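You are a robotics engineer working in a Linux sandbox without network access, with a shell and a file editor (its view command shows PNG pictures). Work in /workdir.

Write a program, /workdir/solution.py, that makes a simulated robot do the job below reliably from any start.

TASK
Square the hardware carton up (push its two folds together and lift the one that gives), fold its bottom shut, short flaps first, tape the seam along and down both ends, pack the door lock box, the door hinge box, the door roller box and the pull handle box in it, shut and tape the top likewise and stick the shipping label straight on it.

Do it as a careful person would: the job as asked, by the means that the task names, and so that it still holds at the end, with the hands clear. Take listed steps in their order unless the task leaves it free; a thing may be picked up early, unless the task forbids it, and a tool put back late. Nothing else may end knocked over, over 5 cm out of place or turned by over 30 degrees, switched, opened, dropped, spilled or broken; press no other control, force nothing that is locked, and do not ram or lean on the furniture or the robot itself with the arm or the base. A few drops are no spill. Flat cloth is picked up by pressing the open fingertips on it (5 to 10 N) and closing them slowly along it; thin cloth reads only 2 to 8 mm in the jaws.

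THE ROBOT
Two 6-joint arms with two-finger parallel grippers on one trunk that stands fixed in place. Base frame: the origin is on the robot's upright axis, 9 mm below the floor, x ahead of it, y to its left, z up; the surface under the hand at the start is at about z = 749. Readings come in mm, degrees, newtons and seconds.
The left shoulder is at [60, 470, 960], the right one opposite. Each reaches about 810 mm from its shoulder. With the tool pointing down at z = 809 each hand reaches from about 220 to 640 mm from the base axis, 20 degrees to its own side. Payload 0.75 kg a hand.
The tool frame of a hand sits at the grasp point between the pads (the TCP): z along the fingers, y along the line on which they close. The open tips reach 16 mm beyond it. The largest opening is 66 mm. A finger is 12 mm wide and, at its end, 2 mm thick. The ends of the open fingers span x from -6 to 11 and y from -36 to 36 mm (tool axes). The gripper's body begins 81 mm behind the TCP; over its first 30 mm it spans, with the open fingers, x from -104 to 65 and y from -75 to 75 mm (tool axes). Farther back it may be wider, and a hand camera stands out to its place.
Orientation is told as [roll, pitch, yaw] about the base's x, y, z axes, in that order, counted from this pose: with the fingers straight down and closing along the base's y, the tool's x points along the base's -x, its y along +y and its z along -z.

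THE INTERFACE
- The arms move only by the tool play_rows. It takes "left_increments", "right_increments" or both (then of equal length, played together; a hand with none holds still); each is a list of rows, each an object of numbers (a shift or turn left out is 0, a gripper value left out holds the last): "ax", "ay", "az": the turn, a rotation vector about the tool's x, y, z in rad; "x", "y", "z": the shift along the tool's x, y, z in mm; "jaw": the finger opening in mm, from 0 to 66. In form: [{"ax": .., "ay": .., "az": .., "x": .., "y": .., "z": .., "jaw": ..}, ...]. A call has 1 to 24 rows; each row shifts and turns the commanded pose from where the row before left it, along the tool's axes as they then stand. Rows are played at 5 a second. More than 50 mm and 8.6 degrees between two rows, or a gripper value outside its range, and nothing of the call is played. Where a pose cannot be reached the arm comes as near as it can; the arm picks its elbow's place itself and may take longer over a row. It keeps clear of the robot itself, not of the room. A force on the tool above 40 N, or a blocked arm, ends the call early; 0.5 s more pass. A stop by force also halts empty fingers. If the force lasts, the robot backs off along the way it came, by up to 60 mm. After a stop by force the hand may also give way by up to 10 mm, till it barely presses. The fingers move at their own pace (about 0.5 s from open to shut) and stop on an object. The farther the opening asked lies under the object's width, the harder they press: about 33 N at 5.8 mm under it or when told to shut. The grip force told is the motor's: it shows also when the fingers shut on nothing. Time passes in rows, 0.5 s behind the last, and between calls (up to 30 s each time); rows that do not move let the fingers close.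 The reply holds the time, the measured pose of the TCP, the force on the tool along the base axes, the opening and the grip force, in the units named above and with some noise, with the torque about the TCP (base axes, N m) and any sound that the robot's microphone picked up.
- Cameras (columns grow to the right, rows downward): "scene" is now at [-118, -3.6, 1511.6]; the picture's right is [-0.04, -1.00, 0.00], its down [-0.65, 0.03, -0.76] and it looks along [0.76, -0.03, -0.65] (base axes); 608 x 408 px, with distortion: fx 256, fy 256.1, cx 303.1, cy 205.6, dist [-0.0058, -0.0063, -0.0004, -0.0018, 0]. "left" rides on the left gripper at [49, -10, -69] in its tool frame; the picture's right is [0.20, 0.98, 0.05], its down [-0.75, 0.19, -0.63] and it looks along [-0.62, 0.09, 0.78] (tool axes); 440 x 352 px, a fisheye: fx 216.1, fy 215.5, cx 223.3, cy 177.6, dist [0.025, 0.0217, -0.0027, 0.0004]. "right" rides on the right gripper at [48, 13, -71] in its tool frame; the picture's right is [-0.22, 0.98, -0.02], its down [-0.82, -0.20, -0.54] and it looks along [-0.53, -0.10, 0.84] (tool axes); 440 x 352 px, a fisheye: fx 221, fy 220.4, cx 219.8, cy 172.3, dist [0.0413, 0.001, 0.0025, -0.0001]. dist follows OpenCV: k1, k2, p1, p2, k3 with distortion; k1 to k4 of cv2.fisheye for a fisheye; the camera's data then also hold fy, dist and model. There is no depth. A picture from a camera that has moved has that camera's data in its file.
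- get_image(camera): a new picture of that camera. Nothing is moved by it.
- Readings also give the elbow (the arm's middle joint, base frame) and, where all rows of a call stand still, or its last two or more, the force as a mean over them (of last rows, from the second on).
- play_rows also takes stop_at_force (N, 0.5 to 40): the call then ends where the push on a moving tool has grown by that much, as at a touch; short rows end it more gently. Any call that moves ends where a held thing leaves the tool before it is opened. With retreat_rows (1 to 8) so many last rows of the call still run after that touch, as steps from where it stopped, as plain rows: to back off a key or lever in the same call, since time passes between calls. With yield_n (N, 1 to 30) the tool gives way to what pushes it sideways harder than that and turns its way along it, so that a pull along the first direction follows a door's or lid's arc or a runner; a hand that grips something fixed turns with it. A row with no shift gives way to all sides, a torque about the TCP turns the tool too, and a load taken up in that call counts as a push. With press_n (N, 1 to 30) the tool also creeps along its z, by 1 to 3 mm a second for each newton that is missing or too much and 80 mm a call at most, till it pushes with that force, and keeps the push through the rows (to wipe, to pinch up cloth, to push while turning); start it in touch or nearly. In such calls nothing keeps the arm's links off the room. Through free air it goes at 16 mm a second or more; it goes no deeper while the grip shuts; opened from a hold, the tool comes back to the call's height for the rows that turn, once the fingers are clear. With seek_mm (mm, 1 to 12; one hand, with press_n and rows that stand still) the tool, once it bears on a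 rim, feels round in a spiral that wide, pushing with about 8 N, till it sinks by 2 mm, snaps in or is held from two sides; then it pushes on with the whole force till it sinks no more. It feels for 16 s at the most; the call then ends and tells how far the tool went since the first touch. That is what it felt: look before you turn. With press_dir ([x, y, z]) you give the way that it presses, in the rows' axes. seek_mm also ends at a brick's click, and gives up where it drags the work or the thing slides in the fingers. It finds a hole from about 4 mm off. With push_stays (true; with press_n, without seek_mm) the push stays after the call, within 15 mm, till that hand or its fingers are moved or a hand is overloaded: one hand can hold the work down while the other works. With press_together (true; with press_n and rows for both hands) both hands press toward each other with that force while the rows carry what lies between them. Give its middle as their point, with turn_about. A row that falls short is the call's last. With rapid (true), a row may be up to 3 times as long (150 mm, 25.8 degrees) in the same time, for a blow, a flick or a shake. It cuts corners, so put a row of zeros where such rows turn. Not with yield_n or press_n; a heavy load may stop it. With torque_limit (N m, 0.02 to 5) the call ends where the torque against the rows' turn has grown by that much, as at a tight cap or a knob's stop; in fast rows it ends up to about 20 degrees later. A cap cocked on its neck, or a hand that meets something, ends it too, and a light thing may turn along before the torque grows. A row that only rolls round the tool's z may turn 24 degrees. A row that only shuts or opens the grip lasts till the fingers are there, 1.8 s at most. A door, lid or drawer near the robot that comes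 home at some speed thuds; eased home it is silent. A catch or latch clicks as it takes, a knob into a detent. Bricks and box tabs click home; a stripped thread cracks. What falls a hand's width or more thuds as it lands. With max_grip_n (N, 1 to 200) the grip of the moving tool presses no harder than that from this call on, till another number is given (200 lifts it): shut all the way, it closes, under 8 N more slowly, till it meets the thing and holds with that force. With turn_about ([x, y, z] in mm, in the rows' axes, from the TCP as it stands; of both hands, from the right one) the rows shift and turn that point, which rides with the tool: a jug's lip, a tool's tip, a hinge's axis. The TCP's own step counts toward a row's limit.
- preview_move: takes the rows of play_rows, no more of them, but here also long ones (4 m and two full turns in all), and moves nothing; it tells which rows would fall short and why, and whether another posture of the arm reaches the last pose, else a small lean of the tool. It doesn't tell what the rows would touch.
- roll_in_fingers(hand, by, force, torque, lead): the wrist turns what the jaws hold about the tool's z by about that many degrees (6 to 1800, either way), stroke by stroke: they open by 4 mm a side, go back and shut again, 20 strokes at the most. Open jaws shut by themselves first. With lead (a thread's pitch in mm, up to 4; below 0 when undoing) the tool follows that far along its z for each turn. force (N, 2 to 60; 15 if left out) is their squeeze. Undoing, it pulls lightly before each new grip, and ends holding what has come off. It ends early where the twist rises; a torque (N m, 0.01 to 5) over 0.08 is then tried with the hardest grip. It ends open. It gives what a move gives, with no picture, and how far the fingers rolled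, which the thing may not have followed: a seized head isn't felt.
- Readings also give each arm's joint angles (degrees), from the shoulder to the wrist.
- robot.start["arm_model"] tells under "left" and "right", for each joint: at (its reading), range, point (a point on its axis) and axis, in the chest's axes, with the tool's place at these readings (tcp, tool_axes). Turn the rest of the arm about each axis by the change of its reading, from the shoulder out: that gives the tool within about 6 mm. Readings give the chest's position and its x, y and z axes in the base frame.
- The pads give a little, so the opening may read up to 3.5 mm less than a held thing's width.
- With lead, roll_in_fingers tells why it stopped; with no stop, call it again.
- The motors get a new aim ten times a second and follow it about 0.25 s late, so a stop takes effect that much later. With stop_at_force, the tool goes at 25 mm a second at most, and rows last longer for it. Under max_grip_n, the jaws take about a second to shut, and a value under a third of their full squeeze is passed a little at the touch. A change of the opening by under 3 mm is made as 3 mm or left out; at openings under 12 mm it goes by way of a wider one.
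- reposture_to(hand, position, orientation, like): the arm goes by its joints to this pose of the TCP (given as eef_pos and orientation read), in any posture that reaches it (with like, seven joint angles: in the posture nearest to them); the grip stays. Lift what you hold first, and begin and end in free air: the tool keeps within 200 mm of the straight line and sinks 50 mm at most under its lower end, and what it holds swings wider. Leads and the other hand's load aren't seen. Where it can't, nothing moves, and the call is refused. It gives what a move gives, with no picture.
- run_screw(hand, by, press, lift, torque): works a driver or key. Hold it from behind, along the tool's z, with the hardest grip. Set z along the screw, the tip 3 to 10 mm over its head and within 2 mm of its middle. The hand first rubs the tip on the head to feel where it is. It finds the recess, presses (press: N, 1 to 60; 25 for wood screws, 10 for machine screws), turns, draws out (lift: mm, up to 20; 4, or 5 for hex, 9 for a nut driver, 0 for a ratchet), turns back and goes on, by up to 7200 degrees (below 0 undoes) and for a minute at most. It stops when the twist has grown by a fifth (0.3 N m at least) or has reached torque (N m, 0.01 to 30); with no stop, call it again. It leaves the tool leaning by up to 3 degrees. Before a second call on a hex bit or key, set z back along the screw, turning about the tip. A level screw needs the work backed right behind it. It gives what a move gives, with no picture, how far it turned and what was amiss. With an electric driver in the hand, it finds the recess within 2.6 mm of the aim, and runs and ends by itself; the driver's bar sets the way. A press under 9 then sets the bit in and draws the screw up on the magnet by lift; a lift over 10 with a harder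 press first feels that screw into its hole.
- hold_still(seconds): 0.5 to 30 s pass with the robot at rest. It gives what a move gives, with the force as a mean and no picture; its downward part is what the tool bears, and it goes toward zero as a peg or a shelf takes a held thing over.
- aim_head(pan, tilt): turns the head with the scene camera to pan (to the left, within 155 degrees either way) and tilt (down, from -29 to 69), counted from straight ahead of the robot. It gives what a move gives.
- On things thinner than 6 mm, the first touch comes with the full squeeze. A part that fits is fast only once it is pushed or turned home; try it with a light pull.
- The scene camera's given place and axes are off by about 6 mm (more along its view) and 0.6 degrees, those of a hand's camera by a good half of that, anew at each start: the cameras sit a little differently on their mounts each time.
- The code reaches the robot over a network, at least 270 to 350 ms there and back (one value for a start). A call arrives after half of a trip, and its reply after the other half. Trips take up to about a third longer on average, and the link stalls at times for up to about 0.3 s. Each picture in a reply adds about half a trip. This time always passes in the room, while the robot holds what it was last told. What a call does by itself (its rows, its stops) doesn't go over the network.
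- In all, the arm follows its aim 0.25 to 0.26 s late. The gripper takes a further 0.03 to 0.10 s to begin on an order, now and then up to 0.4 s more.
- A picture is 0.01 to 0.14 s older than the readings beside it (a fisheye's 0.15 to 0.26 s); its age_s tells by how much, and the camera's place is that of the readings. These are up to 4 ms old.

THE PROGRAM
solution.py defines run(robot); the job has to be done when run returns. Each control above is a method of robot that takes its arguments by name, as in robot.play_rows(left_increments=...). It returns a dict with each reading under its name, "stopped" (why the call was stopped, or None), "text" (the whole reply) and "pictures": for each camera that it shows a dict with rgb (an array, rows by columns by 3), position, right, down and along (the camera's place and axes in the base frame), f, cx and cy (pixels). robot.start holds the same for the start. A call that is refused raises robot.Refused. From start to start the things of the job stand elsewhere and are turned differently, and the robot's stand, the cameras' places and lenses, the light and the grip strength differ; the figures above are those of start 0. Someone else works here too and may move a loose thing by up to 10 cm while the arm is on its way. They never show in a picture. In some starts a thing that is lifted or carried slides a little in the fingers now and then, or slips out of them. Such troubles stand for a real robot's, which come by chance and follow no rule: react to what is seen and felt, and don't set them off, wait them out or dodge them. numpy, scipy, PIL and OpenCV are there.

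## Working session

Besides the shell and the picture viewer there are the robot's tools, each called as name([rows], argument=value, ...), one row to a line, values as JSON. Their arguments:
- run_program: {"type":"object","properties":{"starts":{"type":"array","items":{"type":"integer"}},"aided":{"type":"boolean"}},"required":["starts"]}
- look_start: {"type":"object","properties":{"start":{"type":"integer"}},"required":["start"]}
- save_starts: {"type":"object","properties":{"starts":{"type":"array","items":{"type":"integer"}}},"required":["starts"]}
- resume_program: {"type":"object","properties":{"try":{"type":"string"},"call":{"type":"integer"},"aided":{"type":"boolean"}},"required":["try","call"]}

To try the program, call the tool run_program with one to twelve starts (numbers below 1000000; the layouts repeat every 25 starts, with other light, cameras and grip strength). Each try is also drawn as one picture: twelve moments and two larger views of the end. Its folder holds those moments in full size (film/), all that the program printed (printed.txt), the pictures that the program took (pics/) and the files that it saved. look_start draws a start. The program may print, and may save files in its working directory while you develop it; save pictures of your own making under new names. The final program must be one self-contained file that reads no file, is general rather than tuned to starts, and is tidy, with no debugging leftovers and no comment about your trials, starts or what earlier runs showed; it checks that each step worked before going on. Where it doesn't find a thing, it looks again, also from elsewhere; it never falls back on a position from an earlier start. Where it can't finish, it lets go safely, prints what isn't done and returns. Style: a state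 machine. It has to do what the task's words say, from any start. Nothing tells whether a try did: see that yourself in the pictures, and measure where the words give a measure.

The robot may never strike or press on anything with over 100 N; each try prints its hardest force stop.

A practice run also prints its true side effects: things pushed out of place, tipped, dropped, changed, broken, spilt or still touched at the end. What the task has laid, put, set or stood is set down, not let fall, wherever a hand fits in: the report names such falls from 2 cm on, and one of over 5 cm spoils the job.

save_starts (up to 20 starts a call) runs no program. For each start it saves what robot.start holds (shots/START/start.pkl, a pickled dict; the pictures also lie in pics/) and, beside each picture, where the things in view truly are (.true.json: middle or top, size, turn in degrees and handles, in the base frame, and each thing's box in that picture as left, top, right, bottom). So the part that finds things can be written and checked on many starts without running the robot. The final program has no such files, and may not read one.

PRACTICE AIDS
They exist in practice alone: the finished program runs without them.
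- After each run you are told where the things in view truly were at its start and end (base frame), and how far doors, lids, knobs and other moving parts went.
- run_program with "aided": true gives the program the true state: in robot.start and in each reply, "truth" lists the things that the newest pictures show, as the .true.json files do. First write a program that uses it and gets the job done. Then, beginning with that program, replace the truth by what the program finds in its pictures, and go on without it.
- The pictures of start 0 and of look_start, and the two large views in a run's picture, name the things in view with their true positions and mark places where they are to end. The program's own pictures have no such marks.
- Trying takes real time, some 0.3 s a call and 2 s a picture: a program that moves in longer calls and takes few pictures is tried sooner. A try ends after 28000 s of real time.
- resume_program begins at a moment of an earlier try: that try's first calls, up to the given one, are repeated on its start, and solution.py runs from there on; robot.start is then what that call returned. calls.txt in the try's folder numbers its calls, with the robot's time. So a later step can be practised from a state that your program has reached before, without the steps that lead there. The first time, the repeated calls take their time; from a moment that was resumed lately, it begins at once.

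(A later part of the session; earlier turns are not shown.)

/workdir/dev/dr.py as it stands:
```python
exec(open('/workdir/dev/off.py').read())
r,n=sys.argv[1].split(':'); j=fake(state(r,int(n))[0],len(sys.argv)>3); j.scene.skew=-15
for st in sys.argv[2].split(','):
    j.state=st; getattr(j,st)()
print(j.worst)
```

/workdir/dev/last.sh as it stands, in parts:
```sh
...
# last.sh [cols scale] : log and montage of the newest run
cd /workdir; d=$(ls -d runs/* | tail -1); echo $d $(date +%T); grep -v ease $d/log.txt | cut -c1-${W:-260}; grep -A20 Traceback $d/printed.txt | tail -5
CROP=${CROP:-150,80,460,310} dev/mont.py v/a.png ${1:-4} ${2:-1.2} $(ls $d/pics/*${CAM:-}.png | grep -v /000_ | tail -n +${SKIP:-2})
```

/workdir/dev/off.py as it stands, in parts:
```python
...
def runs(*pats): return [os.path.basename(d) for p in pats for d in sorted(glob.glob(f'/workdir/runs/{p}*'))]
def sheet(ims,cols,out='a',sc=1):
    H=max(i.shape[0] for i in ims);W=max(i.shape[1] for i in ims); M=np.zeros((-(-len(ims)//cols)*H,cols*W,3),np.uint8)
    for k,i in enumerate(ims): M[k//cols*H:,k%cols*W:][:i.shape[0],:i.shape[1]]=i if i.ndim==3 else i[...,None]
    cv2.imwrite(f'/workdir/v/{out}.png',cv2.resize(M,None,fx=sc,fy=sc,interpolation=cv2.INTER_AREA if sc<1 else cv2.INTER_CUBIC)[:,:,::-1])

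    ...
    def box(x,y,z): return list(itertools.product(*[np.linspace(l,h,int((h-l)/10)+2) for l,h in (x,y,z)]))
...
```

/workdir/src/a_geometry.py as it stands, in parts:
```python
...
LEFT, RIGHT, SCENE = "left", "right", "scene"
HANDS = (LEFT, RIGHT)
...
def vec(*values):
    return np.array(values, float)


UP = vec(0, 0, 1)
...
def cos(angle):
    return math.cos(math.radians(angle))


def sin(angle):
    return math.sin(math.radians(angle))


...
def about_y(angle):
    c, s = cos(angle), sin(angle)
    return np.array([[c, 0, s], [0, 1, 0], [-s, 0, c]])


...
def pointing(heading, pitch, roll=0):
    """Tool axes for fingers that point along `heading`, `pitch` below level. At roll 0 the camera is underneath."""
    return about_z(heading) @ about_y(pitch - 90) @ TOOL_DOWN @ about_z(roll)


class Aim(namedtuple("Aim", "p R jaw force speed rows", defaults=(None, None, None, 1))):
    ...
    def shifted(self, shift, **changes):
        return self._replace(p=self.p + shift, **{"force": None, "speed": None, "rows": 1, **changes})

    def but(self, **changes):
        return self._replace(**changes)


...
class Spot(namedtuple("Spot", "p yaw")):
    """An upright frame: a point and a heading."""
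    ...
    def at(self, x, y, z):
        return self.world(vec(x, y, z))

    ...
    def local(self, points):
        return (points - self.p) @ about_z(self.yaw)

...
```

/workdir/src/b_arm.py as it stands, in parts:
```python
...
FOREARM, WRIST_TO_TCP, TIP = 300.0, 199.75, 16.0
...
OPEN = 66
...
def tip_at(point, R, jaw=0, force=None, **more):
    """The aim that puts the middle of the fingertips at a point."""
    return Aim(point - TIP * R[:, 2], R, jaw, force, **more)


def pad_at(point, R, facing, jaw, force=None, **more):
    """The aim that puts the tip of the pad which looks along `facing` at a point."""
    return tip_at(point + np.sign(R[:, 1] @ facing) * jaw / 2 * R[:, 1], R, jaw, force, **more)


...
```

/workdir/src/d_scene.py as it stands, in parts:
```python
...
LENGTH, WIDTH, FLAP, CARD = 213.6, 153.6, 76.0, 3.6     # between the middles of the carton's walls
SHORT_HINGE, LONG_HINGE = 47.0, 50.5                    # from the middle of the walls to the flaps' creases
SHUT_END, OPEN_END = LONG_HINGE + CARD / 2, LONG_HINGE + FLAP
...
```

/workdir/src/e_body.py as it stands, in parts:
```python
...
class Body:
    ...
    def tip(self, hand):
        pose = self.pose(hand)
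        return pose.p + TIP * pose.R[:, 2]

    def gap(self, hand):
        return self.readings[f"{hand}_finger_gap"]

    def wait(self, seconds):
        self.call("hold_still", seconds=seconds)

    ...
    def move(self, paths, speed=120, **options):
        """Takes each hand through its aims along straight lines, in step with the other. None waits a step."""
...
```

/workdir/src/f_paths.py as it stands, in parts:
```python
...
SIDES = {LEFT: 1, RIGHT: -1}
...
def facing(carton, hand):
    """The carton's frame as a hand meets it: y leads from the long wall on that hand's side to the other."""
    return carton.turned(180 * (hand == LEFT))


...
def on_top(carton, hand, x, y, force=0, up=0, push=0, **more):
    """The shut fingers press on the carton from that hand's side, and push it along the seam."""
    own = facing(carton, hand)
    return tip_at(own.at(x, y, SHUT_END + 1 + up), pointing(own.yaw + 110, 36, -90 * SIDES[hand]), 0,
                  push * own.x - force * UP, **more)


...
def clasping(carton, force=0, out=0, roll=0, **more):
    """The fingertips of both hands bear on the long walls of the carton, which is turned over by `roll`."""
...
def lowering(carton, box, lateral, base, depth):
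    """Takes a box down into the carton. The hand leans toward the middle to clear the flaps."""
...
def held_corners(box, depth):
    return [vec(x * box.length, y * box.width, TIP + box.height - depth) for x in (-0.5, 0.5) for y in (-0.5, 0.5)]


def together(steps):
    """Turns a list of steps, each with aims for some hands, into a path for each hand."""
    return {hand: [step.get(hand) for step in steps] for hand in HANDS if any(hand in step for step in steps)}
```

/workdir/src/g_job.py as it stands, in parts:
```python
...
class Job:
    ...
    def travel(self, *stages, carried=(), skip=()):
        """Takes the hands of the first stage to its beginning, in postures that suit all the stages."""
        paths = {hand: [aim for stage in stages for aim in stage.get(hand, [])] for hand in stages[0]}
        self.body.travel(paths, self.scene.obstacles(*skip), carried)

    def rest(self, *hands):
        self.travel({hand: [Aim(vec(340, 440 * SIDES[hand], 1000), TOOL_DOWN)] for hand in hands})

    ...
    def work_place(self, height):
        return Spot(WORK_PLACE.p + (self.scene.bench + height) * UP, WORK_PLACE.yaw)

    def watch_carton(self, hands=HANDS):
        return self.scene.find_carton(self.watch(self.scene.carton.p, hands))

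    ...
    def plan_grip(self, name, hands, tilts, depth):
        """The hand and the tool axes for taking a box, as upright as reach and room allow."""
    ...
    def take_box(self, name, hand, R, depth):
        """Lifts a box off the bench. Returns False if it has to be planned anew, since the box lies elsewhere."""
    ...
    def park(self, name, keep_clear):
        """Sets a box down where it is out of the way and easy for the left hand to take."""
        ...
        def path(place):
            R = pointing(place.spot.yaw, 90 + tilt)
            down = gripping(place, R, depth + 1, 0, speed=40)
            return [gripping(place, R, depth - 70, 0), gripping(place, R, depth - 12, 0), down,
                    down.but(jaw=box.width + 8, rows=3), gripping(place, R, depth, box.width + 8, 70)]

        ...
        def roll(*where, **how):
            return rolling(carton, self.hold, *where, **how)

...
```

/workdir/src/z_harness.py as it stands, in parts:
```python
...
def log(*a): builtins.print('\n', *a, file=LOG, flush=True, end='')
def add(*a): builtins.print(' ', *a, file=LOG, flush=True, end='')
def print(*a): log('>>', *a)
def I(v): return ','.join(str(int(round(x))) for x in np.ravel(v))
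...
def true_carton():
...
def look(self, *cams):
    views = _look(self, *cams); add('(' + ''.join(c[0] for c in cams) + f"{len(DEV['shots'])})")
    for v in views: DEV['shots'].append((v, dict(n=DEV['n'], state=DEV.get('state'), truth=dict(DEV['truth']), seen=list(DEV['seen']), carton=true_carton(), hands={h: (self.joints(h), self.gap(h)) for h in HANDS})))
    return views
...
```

```bash
cd /workdir && ./ed f <<'E'
def astride_long_flaps(carton, face, angle, force=0, away=0, up=0, **more):
...
    return aims
=>
def at_long_flaps(carton, face, angle, force=0, away=0, up=0, **more):
    """Both long flaps are folded by `angle`. Shut fingers push on their outer face (1), or open ones hook the inner (-1)."""
    aims = {}
    for hand, side in SIDES.items():
        own = facing(carton, hand)
        push, along = face * (own.y * cos(angle) - UP * sin(angle)), own.y * sin(angle) + UP * cos(angle)
        pitch, jaw = (40, 0) if face > 0 else (72 + 0.8 * angle, 56)
        R = pointing(own.yaw + 90, pitch, -90 * side) @ about_y(20 * (hand == RIGHT))
        point = own.at(0, -WIDTH / 2, LONG_HINGE + up) + FLAP * along + 18 * (-along if face > 0 else R[:, 2])
        aims[hand] = pad_at(point - (3 + away) * push, R, push, jaw, force * push, **more)
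    return aims
E
./ed d <<'E'
# The gun's frame
=>
# The boxes go in in this order, in two stacks: how far off the seam, and on which box.
STACKS = {"door hinge box": (-36, None), "door lock box": (36, None),
          "pull handle box": (36, "door lock box"), "door roller box": (-36, "door hinge box")}
STACK_X = -30
# The gun's frame
E
./ed g <<'E'
            cut = [roll(edge, TAIL - 4, 90, 48, away=8, rows=3), roll(edge, 66, 90, 40, away=8), roll(edge, 74, 90, 42, away=8),
...
            return first, rest, cut
=>
            cut = [roll(edge, TAIL, 90, 36, 2), roll(edge, TAIL, 90, 28, away=30), roll(edge, -30, 90, 0, away=40),
                   roll(edge, -90, 90, -10, away=20)]
            return first, rest, cut
====
        for aim in first[4:8]:
            body.move({RIGHT: [aim]}, 30)
=>
        body.move({RIGHT: first[4:8]}, 30)
====
        for aim in rest[3:]:
...
        body.move({LEFT: [on_top(carton, LEFT, 0, -55, rows=2),
=>
        body.move({RIGHT: rest[3:]}, 30)
        body.move({RIGHT: cut}, 70)
        body.move({LEFT: [on_top(carton, LEFT, 0, -55, rows=2),
====
        return "stick_label" if self.packed else "turn_over"
=>
        return "stick_label" if self.packed else "turn_over"

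    # ---- packing

    def turn_over(self):
        body, scene = self.body, self.scene
        carton, high, goal = self.watch_carton(), self.work_place(185), self.work_place(SHUT_END)
        take = together([clasping(carton, out=50), clasping(carton, out=12), clasping(carton, speed=30), clasping(carton, 6, rows=5)])
        turn = together([clasping(Spot(carton.p + 30 * UP, carton.yaw), 6), *(clasping(high, 6, roll=roll) for roll in range(0, 181, 20)),
                         clasping(Spot(goal.p + 15 * UP, goal.yaw), 6, roll=180), clasping(goal, 6, roll=180, speed=25)])
        leave = together([clasping(goal, roll=180, rows=5), clasping(goal, out=35, roll=180)])
        self.travel(take, turn, leave)
        body.move(take)
        body.move(turn, 70)
        body.move(leave, 60)
        scene.carton, scene.rise = goal, OPEN_END
        return "spread_flaps"

    def spread_flaps(self):
        """The hand is as wide as the carton, so the long flaps are bent outward."""
        carton = self.watch_carton()
        bend = together([at_long_flaps(carton, -1, 0, away=22, up=60), at_long_flaps(carton, -1, 0, away=18, speed=80),
                         *(at_long_flaps(carton, -1, -angle, min(5, angle / 5)) for angle in range(0, 51, 10))])
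        leave = together([at_long_flaps(carton, -1, -30), at_long_flaps(carton, -1, -18), at_long_flaps(carton, -1, -18, up=50)])
        self.travel(bend, leave)
        self.body.move(bend, 50)
        self.body.wait(4)
        self.body.move(leave, 60)
        self.watch_carton()
        self.rest(RIGHT)
        return "pack"

    def pack(self):
        body, scene = self.body, self.scene
        name = next(name for name in STACKS if name not in self.packed)
        _, R, margin = self.plan_grip(name, [LEFT], [0], GRIP_DEPTH)
        if margin < 0:
            self.park(name, [])
        elif self.take_box(name, LEFT, R, GRIP_DEPTH):
            box, (lateral, below) = scene.boxes[name], STACKS[name]
            *path, down = lowering(scene.carton, box, lateral, scene.boxes[below].height if below else 0, GRIP_DEPTH)
            self.travel({LEFT: [*path, down]}, carried=held_corners(box, GRIP_DEPTH), skip=[name])
            body.move({LEFT: path}, 90)
            body.arms[LEFT].load = None
            body.move({LEFT: [down.but(rows=4)]})
            jaw = body.gap(LEFT) + 9
            body.move({LEFT: [down.but(jaw=jaw, rows=4), down.shifted(-30 * down.R[:, 2], jaw=jaw, speed=50),
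                              *(aim.but(jaw=jaw) for aim in path[1::-1])]})
            scene.find_box(name, body.look(SCENE, LEFT))
            self.packed.append(name)
        return "pack" if len(self.packed) < len(STACKS) else "raise_flaps"

    def raise_flaps(self):
        carton = self.watch_carton()
        paths = together([at_long_flaps(carton, 1, -35, away=25, up=40), at_long_flaps(carton, 1, -35, away=15, up=10),
                          *(at_long_flaps(carton, 1, angle, force) for angle, force in ((-25, 0), (-10, 3), (8, 4))),
                          at_long_flaps(carton, 1, 8, 4, rows=10), at_long_flaps(carton, 1, -10), at_long_flaps(carton, 1, -10, away=30)])
        self.travel(paths)
        self.body.move(paths, 50)
        self.watch_carton()
        return "fold_short_flaps"
====
TAIL = 50 
=>
GRIP_DEPTH = 14                             # of the fingertips below the top of a box that is packed
TAIL = 50 
====
        body.move({hand: [grip.shifted(25 * UP, jaw=0, speed=40)
=>
        body.arms[hand].load = 3.5, vec(0, 0, TIP)
        body.move({hand: [grip.shifted(25 * UP, jaw=0, speed=40)
====
            body.move({hand: aims})
=>
            body.move({hand: aims[:2]})
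            body.arms[hand].load = None
            body.move({hand: aims[2:]})
E
python3 dev/dr.py 072_start5:156 turn_over,spread_flaps,pack,pack,pack,pack,raise_flaps,fold_short_flaps,fold_long_flaps,take_gun,tape,put_gun_back,check_tape && ./mk resume=072_start5:156 extra=truth away until=fold_short_flaps
```

```text
{'turn_over': [8, 11, 24], 'spread_flaps': [9, 11, 24], 'pack': [18, 9, 75], 'raise_flaps': [23, 11, 79], 'fold_short_flaps': [21, 9, 62], 'fold_long_flaps': [13, 12, 79], 'take_gun': [20, 10, 85], 'tape': [14, 9, 78], 'put_gun_back': [11, 9, 85], 'check_tape': [29, 7, 71]}
```

resume_program(try="072_start5", call=156, aided=true)

```text
start 5: the program ran to its end; ended at 352 s after 9 calls; force stops 1, the hardest at 45 N; side effects: hp carton back bottom is still touched; hp carton front bottom is still touched; picture: runs/073_start5/film.png
truly, at the start (base frame, mm): door lock box middle [633.0, 101.0, 768.0], turned -165.0 degrees; hardware carton inside top [397.0, 149.0, 828.0], turned -115.0 degrees; door hinge box middle [649.0, 233.0, 765.0], turned -65.0 degrees; door roller box middle [395.0, 355.0, 769.0], turned 97.0 degrees; pull handle box middle [326.0, 415.0, 764.0], turned 83.0 degrees; shipping label middle [549.0, -227.0, 825.0], turned -107.0 degrees; hardware carton back wall middle [373.0, -6.0, 761.0], turned to 178.0 degrees (shut 90.0, open 0.0); hardware carton back top flap middle [454.0, -43.0, 761.0], turned to 0.0 degrees (shut 90.0, open 0.0); hardware carton back bottom flap middle [293.0, 32.0, 761.0], turned to 0.0 degrees (shut 90.0, open 0.0); hardware carton left bottom flap middle [373.0, 193.0, 758.0], turned to 0.0 degrees (shut 90.0, open 0.0); hardware carton front bottom flap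 middle [357.0, 168.0, 752.0], turned to 0.0 degrees (shut 90.0, open 0.0); hardware carton left wall middle [450.0, 157.0, 758.0], turned to 2.0 degrees (shut 90.0, open 0.0); hardware carton front top flap middle [517.0, 92.0, 752.0], turned to 0.0 degrees (shut 90.0, open 0.0); hardware carton left top flap middle [527.0, 121.0, 758.0], turned to 0.0 degrees (shut 90.0, open 0.0); label feeder middle [574.0, -235.0, 787.0], turned -107.0 degrees; red tape gun middle [476.0, -419.0, 779.0], turned -27.0 degrees
truly, at the end (base frame, mm): hardware carton middle [289.0, -47.0, 876.0], turned -30.0 degrees; hardware carton inside top [327.0, 20.0, 920.0], turned -30.0 degrees; door hinge box middle [507.0, 357.0, 765.0], turned 0.0 degrees; door roller box middle [395.0, 355.0, 769.0], turned 97.0 degrees; hardware carton front bottom flap middle [308.0, -13.0, 927.0], turned to 90.2 degrees (shut 90.0, open 0.0); hardware carton back bottom flap middle [352.0, 50.0, 926.0], turned to 90.2 degrees (shut 90.0, open 0.0); hardware carton back wall middle [371.0, 83.0, 875.0], turned to 92.4 degrees (shut 90.0, open 0.0); hardware carton left bottom flap middle [270.0, 52.0, 923.0], turned to 89.9 degrees (shut 90.0, open 0.0); hardware carton front top flap middle [288.0, -48.0, 788.0], turned to -1.2 degrees (shut 90.0, open 0.0); hardware carton back top flap middle [367.0, 76.0, 787.0], turned to 11.1 degrees (shut 90.0, open 0.0); hardware carton left wall middle [237.0, 72.0, 876.0], turned to 87.6 degrees (shut 90.0, open 0.0); hardware carton left top flap middle [237.0, 71.0, 791.0], turned to 0.0 degrees (shut 90.0, open 0.0); label feeder middle [574.0, -235.0, 787.0], turned -107.0 degrees; leaflet middle [807.0, -36.0, 883.0], turned -90.0 degrees; red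 tape gun middle [480.0, -423.0, 779.0], turned -28.0 degrees
truly, parts that move: hardware carton back wall turns from 90 (shut) to 0 (open) degrees: 178 at the start, 92.4 to 178 on the way, 92.4 at the end; hardware carton back top flap turns from 90 (shut) to 0 (open) degrees: 0 at the start, -0.2 to 11.1 on the way, 11.1 at the end; hardware carton back bottom flap turns from 90 (shut) to 0 (open) degrees: 0 at the start, 0 to 90.2 on the way, 90.2 at the end; hardware carton left bottom flap turns from 90 (shut) to 0 (open) degrees: 0 at the start, 0 to 90.1 on the way, 89.9 at the end; hardware carton front bottom flap turns from 90 (shut) to 0 (open) degrees: 0 at the start, 0 to 90.4 on the way, 90.2 at the end; hardware carton left wall turns from 90 (shut) to 0 (open) degrees: 2 at the start, 2 to 87.6 on the way, 87.6 at the end; hardware carton front top flap turns from 90 (shut) to 0 (open) degrees: 0 at the start, -1.2 to 3.2 on the way, -1.2 at the end; hardware carton left top flap turns from 90 (shut) to 0 (open) degrees: 0 at the start, 0 to 0 on the way, 0 at the end
```

```bash
cd /workdir && sed -i 's/| cut -c1/| sed -E "s\/ [bflr]b=(89|90)\/\/g" | cut -c1/' lg && ./lg 073 '==' 200
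```

```text
--- 073_start5
 == turn_over @156 t=326
 #157 |l 288,134,1051 |r 287,-147,1052 C 384,-7,876 y-37 w88 (slr0)
 #161 |l 462,98,865 |r 305,-112,862 e-2,-2,-2
 #162 |l 428,55,861 e-3,0,-3 |r 337,-72,861 e0,-1,-4 f-9,-12,4 C 384,-8,876 y-37 w88
 #163 |l 418,61,932 e-7,-3,-8 f16,4,-8 |r 333,-66,939 e5,-5,-1 f-4,-12,-4 C 355,10,885 y-32 w88 up-2,-57,-4
 #164 |l 408,35,933 e-24,-22,118 dq11 |r 349,-54,932 e12,13,115 dq16 STOP stopped in row 18 (left hand): the force on the tool passed its limit at 45 N (the readings are from after the C 330,18,876 
 rn_over / 562, in move / 547, in play / ol passed its limit at 45 N (the readings are from after the stop); the commanded pose is now the measured one
 == end t=348 cpu=0
```

```bash
cd /workdir && ls runs/073_start5/film/ && cat > fv <<'E'
#!/usr/bin/env python3
"""fv RUN i,j,k [cols] [scale] - film frames"""
exec(open('/workdir/dev/off.py').read())
a=sys.argv; F=sorted(glob.glob(f'/workdir/runs/{runs(a[1])[0]}/film/*')); ims=[cv2.imread(F[int(i)])[:,:,::-1] for i in a[2].split(',')]
print([os.path.basename(F[int(i)]) for i in a[2].split(',')],ims[0].shape)
sheet(ims,int(a[3]) if len(a)>3 else 3,sc=float(a[4]) if len(a)>4 else 1)
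E
chmod +x fv; ./fv 073 6,7,8,9,10,11 3 0.7
```

```text
00_252s.png
01_266s.png
02_266s.png
03_283s.png
04_302s.png
05_302s.png
06_320s.png
07_320s.png
08_329s.png
09_348s.png
10_348s.png
11_352s.png
['06_320s.png', '07_320s.png', '08_329s.png', '09_348s.png', '10_348s.png', '11_352s.png'] (400, 640, 3)
```

View /workdir/v/a.png

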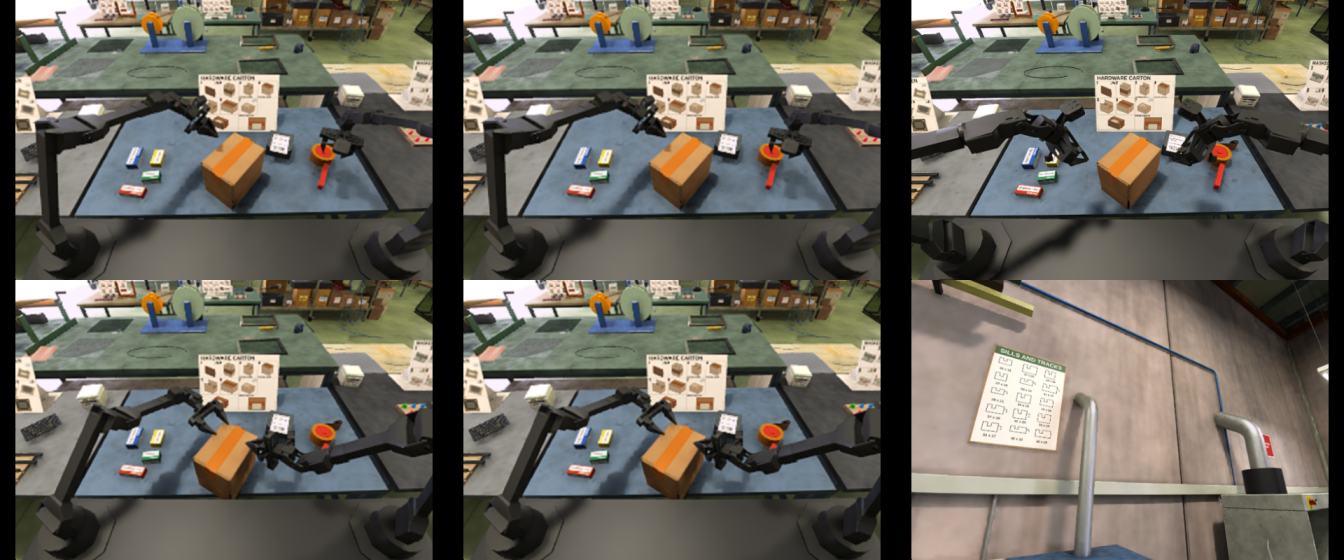

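```bash
cd /workdir && cat > dev/x.py <<'E'
def extra(job):
    body,scene=job.body,job.scene; c=job.watch_carton(); hi=job.work_place(185)
    take = together([clasping(c, out=50), clasping(c, out=12), clasping(c, speed=30)])
    job.travel(take, together([clasping(hi, 6, roll=r) for r in range(0,181,20)])); body.move(take)
    F=9
    body.move(together([clasping(c, F, rows=5)]))
    for u in (12,30,58): body.move(together([clasping(Spot(c.p+u*UP,c.yaw), F)]),40)
    for r in (20,45,90,135,180):
        body.move(together([clasping(hi, F, roll=(r+DEV.get('r',0))/2),clasping(hi, F, roll=r)]),40); DEV['r']=r
        if r in(20,90): body.look(SCENE,*HANDS)
E
./mk resume=072_start5:156 extra=truth,x away
```

```text
(no output)
```

resume_program(try="072_start5", call=156, aided=true)

```text
start 5: the program ran to its end; ended at 360 s after 22 calls; force stops 0; side effects: none; picture: runs/074_start5/film.png
truly, at the start (base frame, mm): door lock box middle [633.0, 101.0, 768.0], turned -165.0 degrees; hardware carton inside top [397.0, 149.0, 828.0], turned -115.0 degrees; door hinge box middle [649.0, 233.0, 765.0], turned -65.0 degrees; door roller box middle [395.0, 355.0, 769.0], turned 97.0 degrees; pull handle box middle [326.0, 415.0, 764.0], turned 83.0 degrees; shipping label middle [549.0, -227.0, 825.0], turned -107.0 degrees; hardware carton back wall middle [373.0, -6.0, 761.0], turned to 178.0 degrees (shut 90.0, open 0.0); hardware carton back top flap middle [454.0, -43.0, 761.0], turned to 0.0 degrees (shut 90.0, open 0.0); hardware carton back bottom flap middle [293.0, 32.0, 761.0], turned to 0.0 degrees (shut 90.0, open 0.0); hardware carton left bottom flap middle [373.0, 193.0, 758.0], turned to 0.0 degrees (shut 90.0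, open 0.0); hardware carton front bottom flap middle [357.0, 168.0, 752.0], turned to 0.0 degrees (shut 90.0, open 0.0); hardware carton left wall middle [450.0, 157.0, 758.0], turned to 2.0 degrees (shut 90.0, open 0.0); hardware carton front top flap middle [517.0, 92.0, 752.0], turned to 0.0 degrees (shut 90.0, open 0.0); hardware carton left top flap middle [527.0, 121.0, 758.0], turned to 0.0 degrees (shut 90.0, open 0.0); label feeder middle [574.0, -235.0, 787.0], turned -107.0 degrees; red tape gun middle [476.0, -419.0, 779.0], turned -27.0 degrees
truly, at the end (base frame, mm): hardware carton middle [307.0, -85.0, 876.0], turned -20.0 degrees; door lock box middle [508.0, 466.0, 768.0], turned -178.0 degrees; hardware carton inside top [333.0, -13.0, 921.0], turned -20.0 degrees; pull handle box middle [326.0, 415.0, 764.0], turned 83.0 degrees; shipping label middle [549.0, -227.0, 825.0], turned -107.0 degrees; hardware carton front bottom flap middle [320.0, -49.0, 927.0], turned to 90.2 degrees (shut 90.0, open 0.0); hardware carton back bottom flap middle [352.0, 22.0, 927.0], turned to 90.2 degrees (shut 90.0, open 0.0); hardware carton back wall middle [365.0, 58.0, 876.0], turned to 92.4 degrees (shut 90.0, open 0.0); hardware carton left wall middle [236.0, 23.0, 876.0], turned to 87.6 degrees (shut 90.0, open 0.0); hardware carton back top flap middle [365.0, 57.0, 788.0], turned to 0.7 degrees (shut 90.0, open 0.0); hardware carton front top flap middle [308.0, -84.0, 788.0], turned to 1.4 degrees (shut 90.0, open 0.0); hardware carton left top flap middle [236.0, 23.0, 792.0], turned to 0.1 degrees (shut 90.0, open 0.0); label feeder middle [574.0, -235.0, 787.0], turned -107.0 degrees; leaflet middle [807.0, -36.0, 883.0], turned -90.0 degrees
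truly, parts that move: hardware carton back wall turns from 90 (shut) to 0 (open) degrees: 178 at the start, 92.4 to 178 on the way, 92.4 at the end; hardware carton back top flap turns from 90 (shut) to 0 (open) degrees: 0 at the start, 0 to 0.7 on the way, 0.7 at the end; hardware carton back bottom flap turns from 90 (shut) to 0 (open) degrees: 0 at the start, 0 to 90.2 on the way, 90.2 at the end; hardware carton left bottom flap turns from 90 (shut) to 0 (open) degrees: 0 at the start, 0 to 90 on the way, 89.9 at the end; hardware carton front bottom flap turns from 90 (shut) to 0 (open) degrees: 0 at the start, 0 to 90.3 on the way, 90.2 at the end; hardware carton left wall turns from 90 (shut) to 0 (open) degrees: 2 at the start, 2 to 87.6 on the way, 87.6 at the end; hardware carton front top flap turns from 90 (shut) to 0 (open) degrees: 0 at the start, 0 to 1.5 on the way, 1.4 at the end; hardware carton left top flap turns from 90 (shut) to 0 (open) degrees: 0 at the start, 0 to 0.1 on the way, 0.1 at the end
```

```bash
cd /workdir && ./lg 074 '#' 200; ./sv 074 3,4,5,6,7,8
```

```text
--- 074_start5
 #157 |l 288,134,1051 |r 287,-147,1052 C 384,-7,876 y-37 w88 (slr0)
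 #161 |l 462,97,865 |r 305,-112,861 e-2,-1,-3
 #162 |l 431,56,860 e-1,1,-4 f14,-5,-6 |r 337,-71,862 C 385,-7,876 y-37 w88
 #163 |l 429,55,861 e-3,0,-4 f14,10,-4 |r 338,-71,862 f-9,-14,4 C 384,-7,876 y-37 w88
 #164 |l 427,56,870 e-4,0,-6 f14,12,-6 |r 338,-71,871 e1,-1,-5 f-8,-10,-8 C 385,-7,876 y-37 w88
 #165 |l 426,56,888 e-5,1,-6 f8,12,-5 |r 338,-71,892 f-7,-10,-9 C 384,-7,877 y-37 w88
 #166 |l 428,54,918 e-4,-2,-4 f8,12,-5 |r 338,-73,918 e1,-3,-4 f-9,-13,-8 C 383,-8,876 y-37 w88
 #167 |l 426,57,923 e-4,-3,-1 f-8,20,0 |r 333,-66,921 e0,-2,-3 C 382,-3,877 y-41 w88 C 382,-3,876 y-41 w88 (slr3)
 #171 |l 422,55,928 e-5,-8,2 |r 320,-58,922 e-10,3,-4 f-9,-7,6 C 372,3,878 y-49 w88
 #172 |l 420,59,935 e-4,-5,0 f22,6,-3 |r 325,-61,931 e-2,-2,-4 f-12,-19,6 C 359,9,880 y-39 w88 up0,-57,-3 (slr6)
 #176 |l 412,58,934 e-14,-4,-9 f17,9,-7 |r 345,-75,942 e14,-13,-2 f-4,-15,-5 C 349,9,897 y-24 w88 up-10,-56,-4
 #177 |l 385,21,949 e-47,-37,2 f-13,9,1 |r 343,-66,953 e6,1,6 C 336,-13,876 y-20 w88
 == end t=357 cpu=0
```

View /workdir/v/a.png

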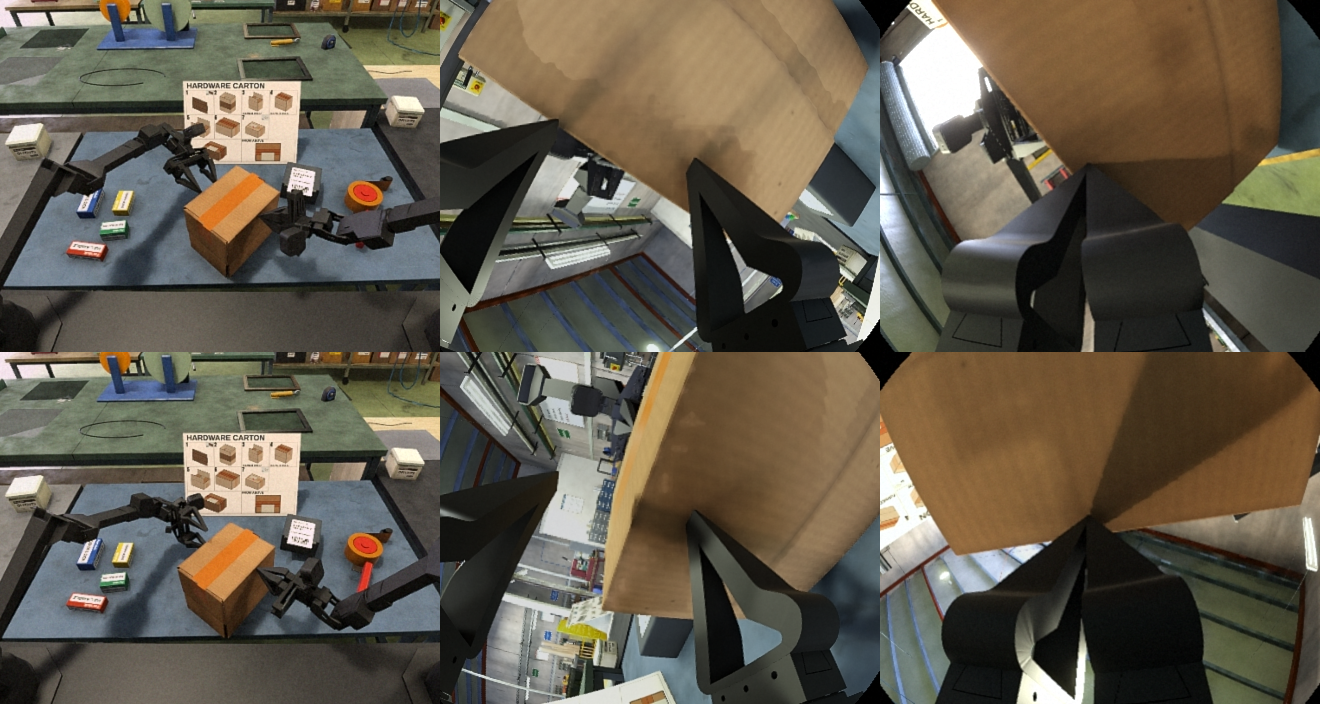

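```bash
cd /workdir && cat > dev/x.py <<'E'
def extra(job):
    body,scene=job.body,job.scene; c=job.watch_carton()
    def cl(c,pitch,force=0,out=0,up=0,tw=(0,-90),**more):
        return {h: tip_at(facing(c,h).at(0,-78.6-out,up-12),pointing(facing(c,h).yaw+90,pitch,t),j,force*facing(c,h).y,**more) for h,t,j in zip(HANDS,tw,(OPEN,0))}
    for pitch,F in ((24,9),(24,16),(8,9),(45,9)):
        take=together([cl(c,pitch,out=35),cl(c,pitch,speed=30),cl(c,pitch,F,rows=5)]); log('pitch',pitch,F)
        job.travel(take); body.move(take)
        body.move(together([cl(c,pitch,F,up=25)]),25); add([body.readings[h+'_ft_force'] for h in HANDS])
        body.move(together([cl(c,pitch,F,up=3),cl(c,pitch,rows=4),cl(c,pitch,out=35)]),40)
        c=scene.find_carton(0)
E
./mk resume=072_start5:156 extra=truth,x away; ./lg 067 '== stand_up' | head -12
```

```text
--- 067_start5
 == stand_up @76 t=138
 #77 |l 354,203,1002 |r 379,-50,1001 C 482,91,829 y-120 w90 (slr0)
 #81 |r 339,-440,985
 #82 |l 349,182,906
 #83 |l 404,136,905 g2.3 C 483,91,829 y-120 w90
 #84 |l 437,33,1042 f-8,12,-6 g2.3 C 418,33,924 y-82 w89 up0,-49,28
 #85 |l 433,56,969 f11,-12,4 g2.3 C 385,0,877 y-38 w87
 #86 |l 425,65,1057 e1,3,0 f-12,13,-8 C 384,0,876 y-38 w87
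 == true_up @86 t=169
 #87 |l 289,136,1054 |r 287,-146,1053 C 385,0,876 y-38 w87 (slr3)
 == fold_short_flaps @90 t=171
```

resume_program(try="072_start5", call=156, aided=true)

```text
start 5: the program ran to its end; ended at 353 s after 12 calls; force stops 0; side effects: hp carton is still touched; hp carton back is still touched; picture: runs/075_start5/film.png
truly, at the start (base frame, mm): door lock box middle [633.0, 101.0, 768.0], turned -165.0 degrees; hardware carton inside top [397.0, 149.0, 828.0], turned -115.0 degrees; door hinge box middle [649.0, 233.0, 765.0], turned -65.0 degrees; door roller box middle [395.0, 355.0, 769.0], turned 97.0 degrees; pull handle box middle [326.0, 415.0, 764.0], turned 83.0 degrees; shipping label middle [549.0, -227.0, 825.0], turned -107.0 degrees; hardware carton back wall middle [373.0, -6.0, 761.0], turned to 178.0 degrees (shut 90.0, open 0.0); hardware carton back top flap middle [454.0, -43.0, 761.0], turned to 0.0 degrees (shut 90.0, open 0.0); hardware carton back bottom flap middle [293.0, 32.0, 761.0], turned to 0.0 degrees (shut 90.0, open 0.0); hardware carton left bottom flap middle [373.0, 193.0, 758.0], turned to 0.0 degrees (shut 90.0, open 0.0); hardware carton front bottom flap middle [357.0, 168.0, 752.0], turned to 0.0 degrees (shut 90.0, open 0.0); hardware carton left wall middle [450.0, 157.0, 758.0], turned to 2.0 degrees (shut 90.0, open 0.0); hardware carton front top flap middle [517.0, 92.0, 752.0], turned to 0.0 degrees (shut 90.0, open 0.0); hardware carton left top flap middle [527.0, 121.0, 758.0], turned to 0.0 degrees (shut 90.0, open 0.0); label feeder middle [574.0, -235.0, 787.0], turned -107.0 degrees; red tape gun middle [476.0, -419.0, 779.0], turned -27.0 degrees
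truly, at the end (base frame, mm): hardware carton middle [336.0, -66.0, 876.0], turned -37.0 degrees; hardware carton inside top [382.0, -5.0, 921.0], turned -37.0 degrees; door hinge box middle [507.0, 357.0, 765.0], turned 0.0 degrees; door roller box middle [395.0, 355.0, 769.0], turned 97.0 degrees; hardware carton back wall middle [434.0, 52.0, 876.0], turned to 92.4 degrees (shut 90.0, open 0.0); hardware carton back top flap middle [434.0, 52.0, 788.0], turned to 0.2 degrees (shut 90.0, open 0.0); hardware carton front bottom flap middle [359.0, -36.0, 927.0], turned to 90.3 degrees (shut 90.0, open 0.0); hardware carton front top flap middle [336.0, -65.0, 788.0], turned to 1.2 degrees (shut 90.0, open 0.0); hardware carton back bottom flap middle [410.0, 22.0, 927.0], turned to 90.2 degrees (shut 90.0, open 0.0); hardware carton left bottom flap middle [329.0, 34.0, 923.0], turned to 89.9 degrees (shut 90.0, open 0.0); hardware carton left wall middle [300.0, 58.0, 876.0], turned to 87.6 degrees (shut 90.0, open 0.0); hardware carton right wall middle [470.0, -72.0, 876.0], turned to 87.6 degrees (shut 90.0, open 0.0); hardware carton left top flap middle [300.0, 58.0, 792.0], turned to 0.0 degrees (shut 90.0, open 0.0); hardware carton right top flap middle [469.0, -72.0, 792.0], turned to -0.0 degrees (shut 90.0, open 0.0); label feeder middle [574.0, -235.0, 787.0], turned -107.0 degrees; leaflet middle [807.0, -36.0, 883.0], turned -90.0 degrees
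truly, parts that move: hardware carton back wall turns from 90 (shut) to 0 (open) degrees: 178 at the start, 92.4 to 178 on the way, 92.4 at the end; hardware carton back top flap turns from 90 (shut) to 0 (open) degrees: 0 at the start, 0 to 0.2 on the way, 0.2 at the end; hardware carton back bottom flap turns from 90 (shut) to 0 (open) degrees: 0 at the start, 0 to 90.2 on the way, 90.2 at the end; hardware carton left bottom flap turns from 90 (shut) to 0 (open) degrees: 0 at the start, 0 to 90 on the way, 89.9 at the end; hardware carton front bottom flap turns from 90 (shut) to 0 (open) degrees: 0 at the start, 0 to 90.3 on the way, 90.3 at the end; hardware carton left wall turns from 90 (shut) to 0 (open) degrees: 2 at the start, 2 to 87.6 on the way, 87.6 at the end; hardware carton front top flap turns from 90 (shut) to 0 (open) degrees: 0 at the start, 0 to 1.5 on the way, 1.2 at the end; hardware carton left top flap turns from 90 (shut) to 0 (open) degrees: 0 at the start, 0 to 0 on the way, 0 at the end
```

```bash
cd /workdir && ./lg 075 '#' 200
```

```text
--- 075_start5
 #157 |l 288,134,1051 |r 287,-147,1052 C 384,-7,876 y-37 w88 (slr0)
 pitch 24 9
 #161 |l 453,85,864 |r 322,-156,949
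 #162 |l 453,85,864 |r 317,-100,863
 #163 |l 428,55,860 e-4,0,-4 f20,7,-5 |r 338,-71,861 e1,-1,-3 f-9,-14,6 C 384,-8,877 y-37 w88
 #164 |l 427,55,882 e-5,0,-7 f8,13,-4 |r 339,-72,886 e2,-2,-3 f-9,-10,-8 [[8.1, 12.8, -4.5], [-8.9, -10.1, -7.6]]
 #165 |l 453,83,865 f-13,5,2 |r 315,-98,863 C 385,-7,876 y-37 w88
 pitch 24 16
 #166 |l 453,84,865 f-15,4,3 |r 316,-99,863
 #167 |l 429,56,860 e-3,0,-4 f-11,6,1 |r 339,-72,860 e1,-2,-4 STOP stopped in row 12 (left hand): the arm was blocked (hand on something outside); the commanded pose is now the 
 n extra / 562, in move / 547, in play / ow 12 (left hand): the arm was blocked (hand on something outside); the commanded pose is now the measured one
 == end t=350 cpu=0
```

```bash
cd /workdir && cat > dev/x.py <<'E'
def extra(job):
    body,scene=job.body,job.scene; c=job.watch_carton()
    def cl(c,pitch,force=0,out=0,up=0,**more):
        return {h: tip_at(facing(c,h).at(0,-78.6-out,up-12),pointing(facing(c,h).yaw+90+hd,pitch,t),j,force*facing(c,h).y+lift*UP*(force>0),**more) for h,t,j,hd in zip(HANDS,tw,jw,hds)}
    for pitch,F,tw,jw,hds,sp,lift in ((24,8,(0,-90),(OPEN,0),(0,0),150,0),(5,8,(0,0),(OPEN,OPEN),(0,0),25,0),(45,8,(0,0),(0,0),(0,25),25,0),(55,8,(-90,90),(0,0),(0,30),25,0)):
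        take=together([cl(c,pitch,out=35),cl(c,pitch,speed=30),cl(c,pitch,F,rows=5)]); log('pitch',pitch,F)
        job.travel(take); body.move(take)
        body.move(together([cl(c,pitch,F,up=30)]),sp); add([body.readings[h+'_ft_force'] for h in HANDS])
        body.move(together([cl(c,pitch,F,up=3),cl(c,pitch,rows=4),cl(c,pitch,out=35)]),40)
        c=scene.find_carton(0)
E
./mk resume=072_start5:156 extra=truth,x away
```

```text
(no output)
```

resume_program(try="072_start5", call=156, aided=true)

```text
start 5: the program ran to its end; ended at 389 s after 22 calls; force stops 0; side effects: none; picture: runs/076_start5/film.png
truly, at the start (base frame, mm): door lock box middle [633.0, 101.0, 768.0], turned -165.0 degrees; hardware carton inside top [397.0, 149.0, 828.0], turned -115.0 degrees; door hinge box middle [649.0, 233.0, 765.0], turned -65.0 degrees; door roller box middle [395.0, 355.0, 769.0], turned 97.0 degrees; pull handle box middle [326.0, 415.0, 764.0], turned 83.0 degrees; shipping label middle [549.0, -227.0, 825.0], turned -107.0 degrees; hardware carton back wall middle [373.0, -6.0, 761.0], turned to 178.0 degrees (shut 90.0, open 0.0); hardware carton back top flap middle [454.0, -43.0, 761.0], turned to 0.0 degrees (shut 90.0, open 0.0); hardware carton back bottom flap middle [293.0, 32.0, 761.0], turned to 0.0 degrees (shut 90.0, open 0.0); hardware carton left bottom flap middle [373.0, 193.0, 758.0], turned to 0.0 degrees (shut 90.0, open 0.0); hardware carton front bottom flap middle [357.0, 168.0, 752.0], turned to 0.0 degrees (shut 90.0, open 0.0); hardware carton left wall middle [450.0, 157.0, 758.0], turned to 2.0 degrees (shut 90.0, open 0.0); hardware carton front top flap middle [517.0, 92.0, 752.0], turned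 to 0.0 degrees (shut 90.0, open 0.0); hardware carton left top flap middle [527.0, 121.0, 758.0], turned to 0.0 degrees (shut 90.0, open 0.0); label feeder middle [574.0, -235.0, 787.0], turned -107.0 degrees; red tape gun middle [476.0, -419.0, 779.0], turned -27.0 degrees
truly, at the end (base frame, mm): hardware carton middle [339.0, -64.0, 876.0], turned -36.0 degrees; hardware carton inside top [384.0, -3.0, 921.0], turned -36.0 degrees; door hinge box middle [507.0, 357.0, 765.0], turned 0.0 degrees; door roller box middle [395.0, 355.0, 769.0], turned 97.0 degrees; hardware carton back wall middle [434.0, 56.0, 876.0], turned to 92.4 degrees (shut 90.0, open 0.0); hardware carton front bottom flap middle [361.0, -34.0, 927.0], turned to 90.2 degrees (shut 90.0, open 0.0); hardware carton back bottom flap middle [412.0, 25.0, 927.0], turned to 90.2 degrees (shut 90.0, open 0.0); hardware carton back top flap middle [434.0, 56.0, 788.0], turned to 0.3 degrees (shut 90.0, open 0.0); hardware carton front top flap middle [339.0, -64.0, 788.0], turned to 0.5 degrees (shut 90.0, open 0.0); hardware carton left bottom flap middle [330.0, 35.0, 923.0], turned to 89.9 degrees (shut 90.0, open 0.0); hardware carton left wall middle [301.0, 59.0, 876.0], turned to 87.6 degrees (shut 90.0, open 0.0); hardware carton left top flap middle [301.0, 59.0, 792.0], turned to 0.0 degrees (shut 90.0, open 0.0); label feeder middle [574.0, -235.0, 787.0], turned -107.0 degrees; leaflet middle [807.0, -36.0, 883.0], turned -90.0 degrees; red tape gun middle [480.0, -423.0, 779.0], turned -28.0 degrees
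truly, parts that move: hardware carton back wall turns from 90 (shut) to 0 (open) degrees: 178 at the start, 92.4 to 178 on the way, 92.4 at the end; hardware carton back top flap turns from 90 (shut) to 0 (open) degrees: 0 at the start, 0 to 0.3 on the way, 0.3 at the end; hardware carton back bottom flap turns from 90 (shut) to 0 (open) degrees: 0 at the start, 0 to 90.2 on the way, 90.2 at the end; hardware carton left bottom flap turns from 90 (shut) to 0 (open) degrees: 0 at the start, 0 to 90 on the way, 89.9 at the end; hardware carton front bottom flap turns from 90 (shut) to 0 (open) degrees: 0 at the start, 0 to 90.3 on the way, 90.2 at the end; hardware carton left wall turns from 90 (shut) to 0 (open) degrees: 2 at the start, 2 to 87.6 on the way, 87.6 at the end; hardware carton front top flap turns from 90 (shut) to 0 (open) degrees: 0 at the start, 0 to 1.5 on the way, 0.5 at the end; hardware carton left top flap turns from 90 (shut) to 0 (open) degrees: 0 at the start, 0 to 0 on the way, 0 at the end
```

```bash
cd /workdir && ./lg 076 '#' 200
```

```text
--- 076_start5
 #157 |l 288,134,1051 |r 287,-147,1052 C 384,-7,876 y-37 w88 (slr0)
 pitch 24 8
 #161 |l 453,85,864 |r 322,-156,949
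 #162 |l 453,85,864 |r 317,-100,863
 #163 |l 428,55,861 e-3,-1,-3 f23,5,-5 |r 338,-71,861 e0,0,-3 f-10,-12,6
 #164 |l 427,55,889 e-5,0,-5 f8,12,-4 |r 339,-72,890 e1,-2,-5 f-8,-10,-7 [[7.7, 11.7, -4.0], [-7.5, -10.2, -6.9]]
 #165 |l 452,83,865 f-13,5,2 |r 316,-98,863 C 385,-8,876 y-37 w88
 pitch 5 8
 #166 |l 454,83,865 f-13,4,4 |r 315,-98,864
 #167 |l 430,54,860 e-2,-2,-4 f19,6,-8 |r 338,-71,863 f-10,-12,8 C 385,-7,877 y-37 w88
 #168 |l 429,52,889 e-3,-3,-5 f22,3,-8 |r 337,-72,889 e-1,-2,-5 C 384,-9,904 y-37 w88 [[21.8, 3.3, -8.0], [-4.2, -4.4, -9.2]]
 #169 |l 454,84,865 f-14,4,4 |r 317,-99,862 C 387,-8,876 y-37 w88
 pitch 45 8
 #170 |l 456,83,863 f-12,7,2 |r 319,-100,863
 #171 |l 432,56,860 e-2,1,-4 f20,4,-3 |r 341,-71,861 e1,-1,-4 f-8,-13,4 C 388,-6,877 y-36 w88
 #172 |l 430,56,887 e-4,0,-7 f8,11,-6 |r 339,-73,887 e0,-3,-7 f-8,-11,-7 C 386,-6,899 y-35 w88 up0,-57,-3 [[8.0, 10.6, -5.5], [-8.2, -10.8, -7.4]]
 #173 |l 456,84,864 f-14,6,2 |r 319,-98,863 C 386,-6,876 y-36 w88
 pitch 55 8
 #174 |l 454,86,860 e1,1,-5 f15,-8,-3 |r 317,-98,862
 #175 |l 430,59,860 e-2,2,-4 f16,6,-1 |r 342,-70,863 f-9,-13,5 C 388,-3,876 y-35 w88
 #176 |l 429,58,887 e-3,1,-7 f7,11,-6 |r 341,-71,888 e1,-2,-6 f-8,-11,-7 C 386,-4,902 y-35 w88 [[7.4, 11.1, -6.0], [-7.8, -10.8, -7.4]]
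 #177 |l 453,86,865 f-12,8,1 |r 320,-98,863 C 387,-4,876 y-36 w88
 == end t=385 cpu=1
```

```bash
cd /workdir && cat > dev/x.py <<'E'
def extra(job):
    body,scene=job.body,job.scene; c=job.watch_carton()
    def cl(c,force=0,out=0,up=0,**more):
        return {h: tip_at(facing(c,h).at(0,-78.6-out,up-12),pointing(facing(c,h).yaw+90,pitch,t),j,force*facing(c,h).y,**more) for h,(pitch,t,j) in zip(HANDS,cfg)}
    G=(5,0,66)
    for cfg in (((24,0,66),G),((14,0,66),G),((0,0,66),G),((-12,0,66),G),((35,0,66),G),((24,0,0),G),(G,(24,-90,0)),(G,(12,-90,0)),(G,(0,-90,0)),(G,(0,-90,40)),(G,(16,-45,0)),(G,(20,-90,20))):
        take=together([cl(c,out=25),cl(c,speed=40),cl(c,7,rows=4)])
        job.travel(take); body.move(take)
        body.move(together([cl(c,7,up=30)]),40); log('RES',cfg,round(true_carton()[0][2]-876),I(c.local(body.tip(LEFT))),I(c.local(body.tip(RIGHT))))
        body.move(together([cl(c,7,up=3),cl(c,rows=4),cl(c,out=25)]),50)
        c=scene.find_carton(0)
E
./mk resume=072_start5:156 extra=truth,x away
```

```text
(no output)
```

resume_program(try="072_start5", call=156, aided=true)

```text
start 5: the program ran to its end; ended at 442 s after 53 calls; force stops 0; side effects: none; picture: runs/077_start5/film.png
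truly, at the start (base frame, mm): door lock box middle [633.0, 101.0, 768.0], turned -165.0 degrees; hardware carton inside top [397.0, 149.0, 828.0], turned -115.0 degrees; door hinge box middle [649.0, 233.0, 765.0], turned -65.0 degrees; door roller box middle [395.0, 355.0, 769.0], turned 97.0 degrees; pull handle box middle [326.0, 415.0, 764.0], turned 83.0 degrees; shipping label middle [549.0, -227.0, 825.0], turned -107.0 degrees; hardware carton back wall middle [373.0, -6.0, 761.0], turned to 178.0 degrees (shut 90.0, open 0.0); hardware carton back top flap middle [454.0, -43.0, 761.0], turned to 0.0 degrees (shut 90.0, open 0.0); hardware carton back bottom flap middle [293.0, 32.0, 761.0], turned to 0.0 degrees (shut 90.0, open 0.0); hardware carton left bottom flap middle [373.0, 193.0, 758.0], turned to 0.0 degrees (shut 90.0, open 0.0); hardware carton front bottom flap middle [357.0, 168.0, 752.0], turned to 0.0 degrees (shut 90.0, open 0.0); hardware carton left wall middle [450.0, 157.0, 758.0], turned to 2.0 degrees (shut 90.0, open 0.0); hardware carton front top flap middle [517.0, 92.0, 752.0], turned to 0.0 degrees (shut 90.0, open 0.0); hardware carton left top flap middle [527.0, 121.0, 758.0], turned to 0.0 degrees (shut 90.0, open 0.0); label feeder middle [574.0, -235.0, 787.0], turned -107.0 degrees; red tape gun middle [476.0, -419.0, 779.0], turned -27.0 degrees
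truly, at the end (base frame, mm): hardware carton middle [348.0, -76.0, 876.0], turned -37.0 degrees; hardware carton inside top [394.0, -14.0, 921.0], turned -37.0 degrees; door hinge box middle [507.0, 357.0, 765.0], turned 0.0 degrees; door roller box middle [395.0, 355.0, 769.0], turned 97.0 degrees; hardware carton front top flap middle [348.0, -76.0, 788.0], turned to -0.4 degrees (shut 90.0, open 0.0); hardware carton back wall middle [445.0, 44.0, 876.0], turned to 92.4 degrees (shut 90.0, open 0.0); hardware carton front bottom flap middle [371.0, -45.0, 927.0], turned to 90.2 degrees (shut 90.0, open 0.0); hardware carton back top flap middle [445.0, 44.0, 788.0], turned to 0.4 degrees (shut 90.0, open 0.0); hardware carton back bottom flap middle [422.0, 13.0, 927.0], turned to 90.2 degrees (shut 90.0, open 0.0); hardware carton left bottom flap middle [341.0, 24.0, 923.0], turned to 89.9 degrees (shut 90.0, open 0.0); hardware carton right wall middle [482.0, -80.0, 876.0], turned to 87.6 degrees (shut 90.0, open 0.0); hardware carton left wall middle [311.0, 48.0, 876.0], turned to 87.6 degrees (shut 90.0, open 0.0); hardware carton right top flap middle [482.0, -80.0, 792.0], turned to -0.0 degrees (shut 90.0, open 0.0); hardware carton left top flap middle [311.0, 48.0, 792.0], turned to 0.0 degrees (shut 90.0, open 0.0); label feeder middle [574.0, -235.0, 787.0], turned -107.0 degrees; leaflet middle [807.0, -36.0, 883.0], turned -90.0 degrees
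truly, parts that move: hardware carton back wall turns from 90 (shut) to 0 (open) degrees: 178 at the start, 92.4 to 178 on the way, 92.4 at the end; hardware carton back top flap turns from 90 (shut) to 0 (open) degrees: 0 at the start, -0.3 to 1.3 on the way, 0.4 at the end; hardware carton back bottom flap turns from 90 (shut) to 0 (open) degrees: 0 at the start, 0 to 90.2 on the way, 90.2 at the end; hardware carton left bottom flap turns from 90 (shut) to 0 (open) degrees: 0 at the start, 0 to 90 on the way, 89.9 at the end; hardware carton front bottom flap turns from 90 (shut) to 0 (open) degrees: 0 at the start, 0 to 90.3 on the way, 90.2 at the end; hardware carton left wall turns from 90 (shut) to 0 (open) degrees: 2 at the start, 2 to 87.6 on the way, 87.6 at the end; hardware carton front top flap turns from 90 (shut) to 0 (open) degrees: 0 at the start, -0.5 to 1.5 on the way, -0.4 at the end; hardware carton left top flap turns from 90 (shut) to 0 (open) degrees: 0 at the start, 0 to 0 on the way, 0 at the end
```

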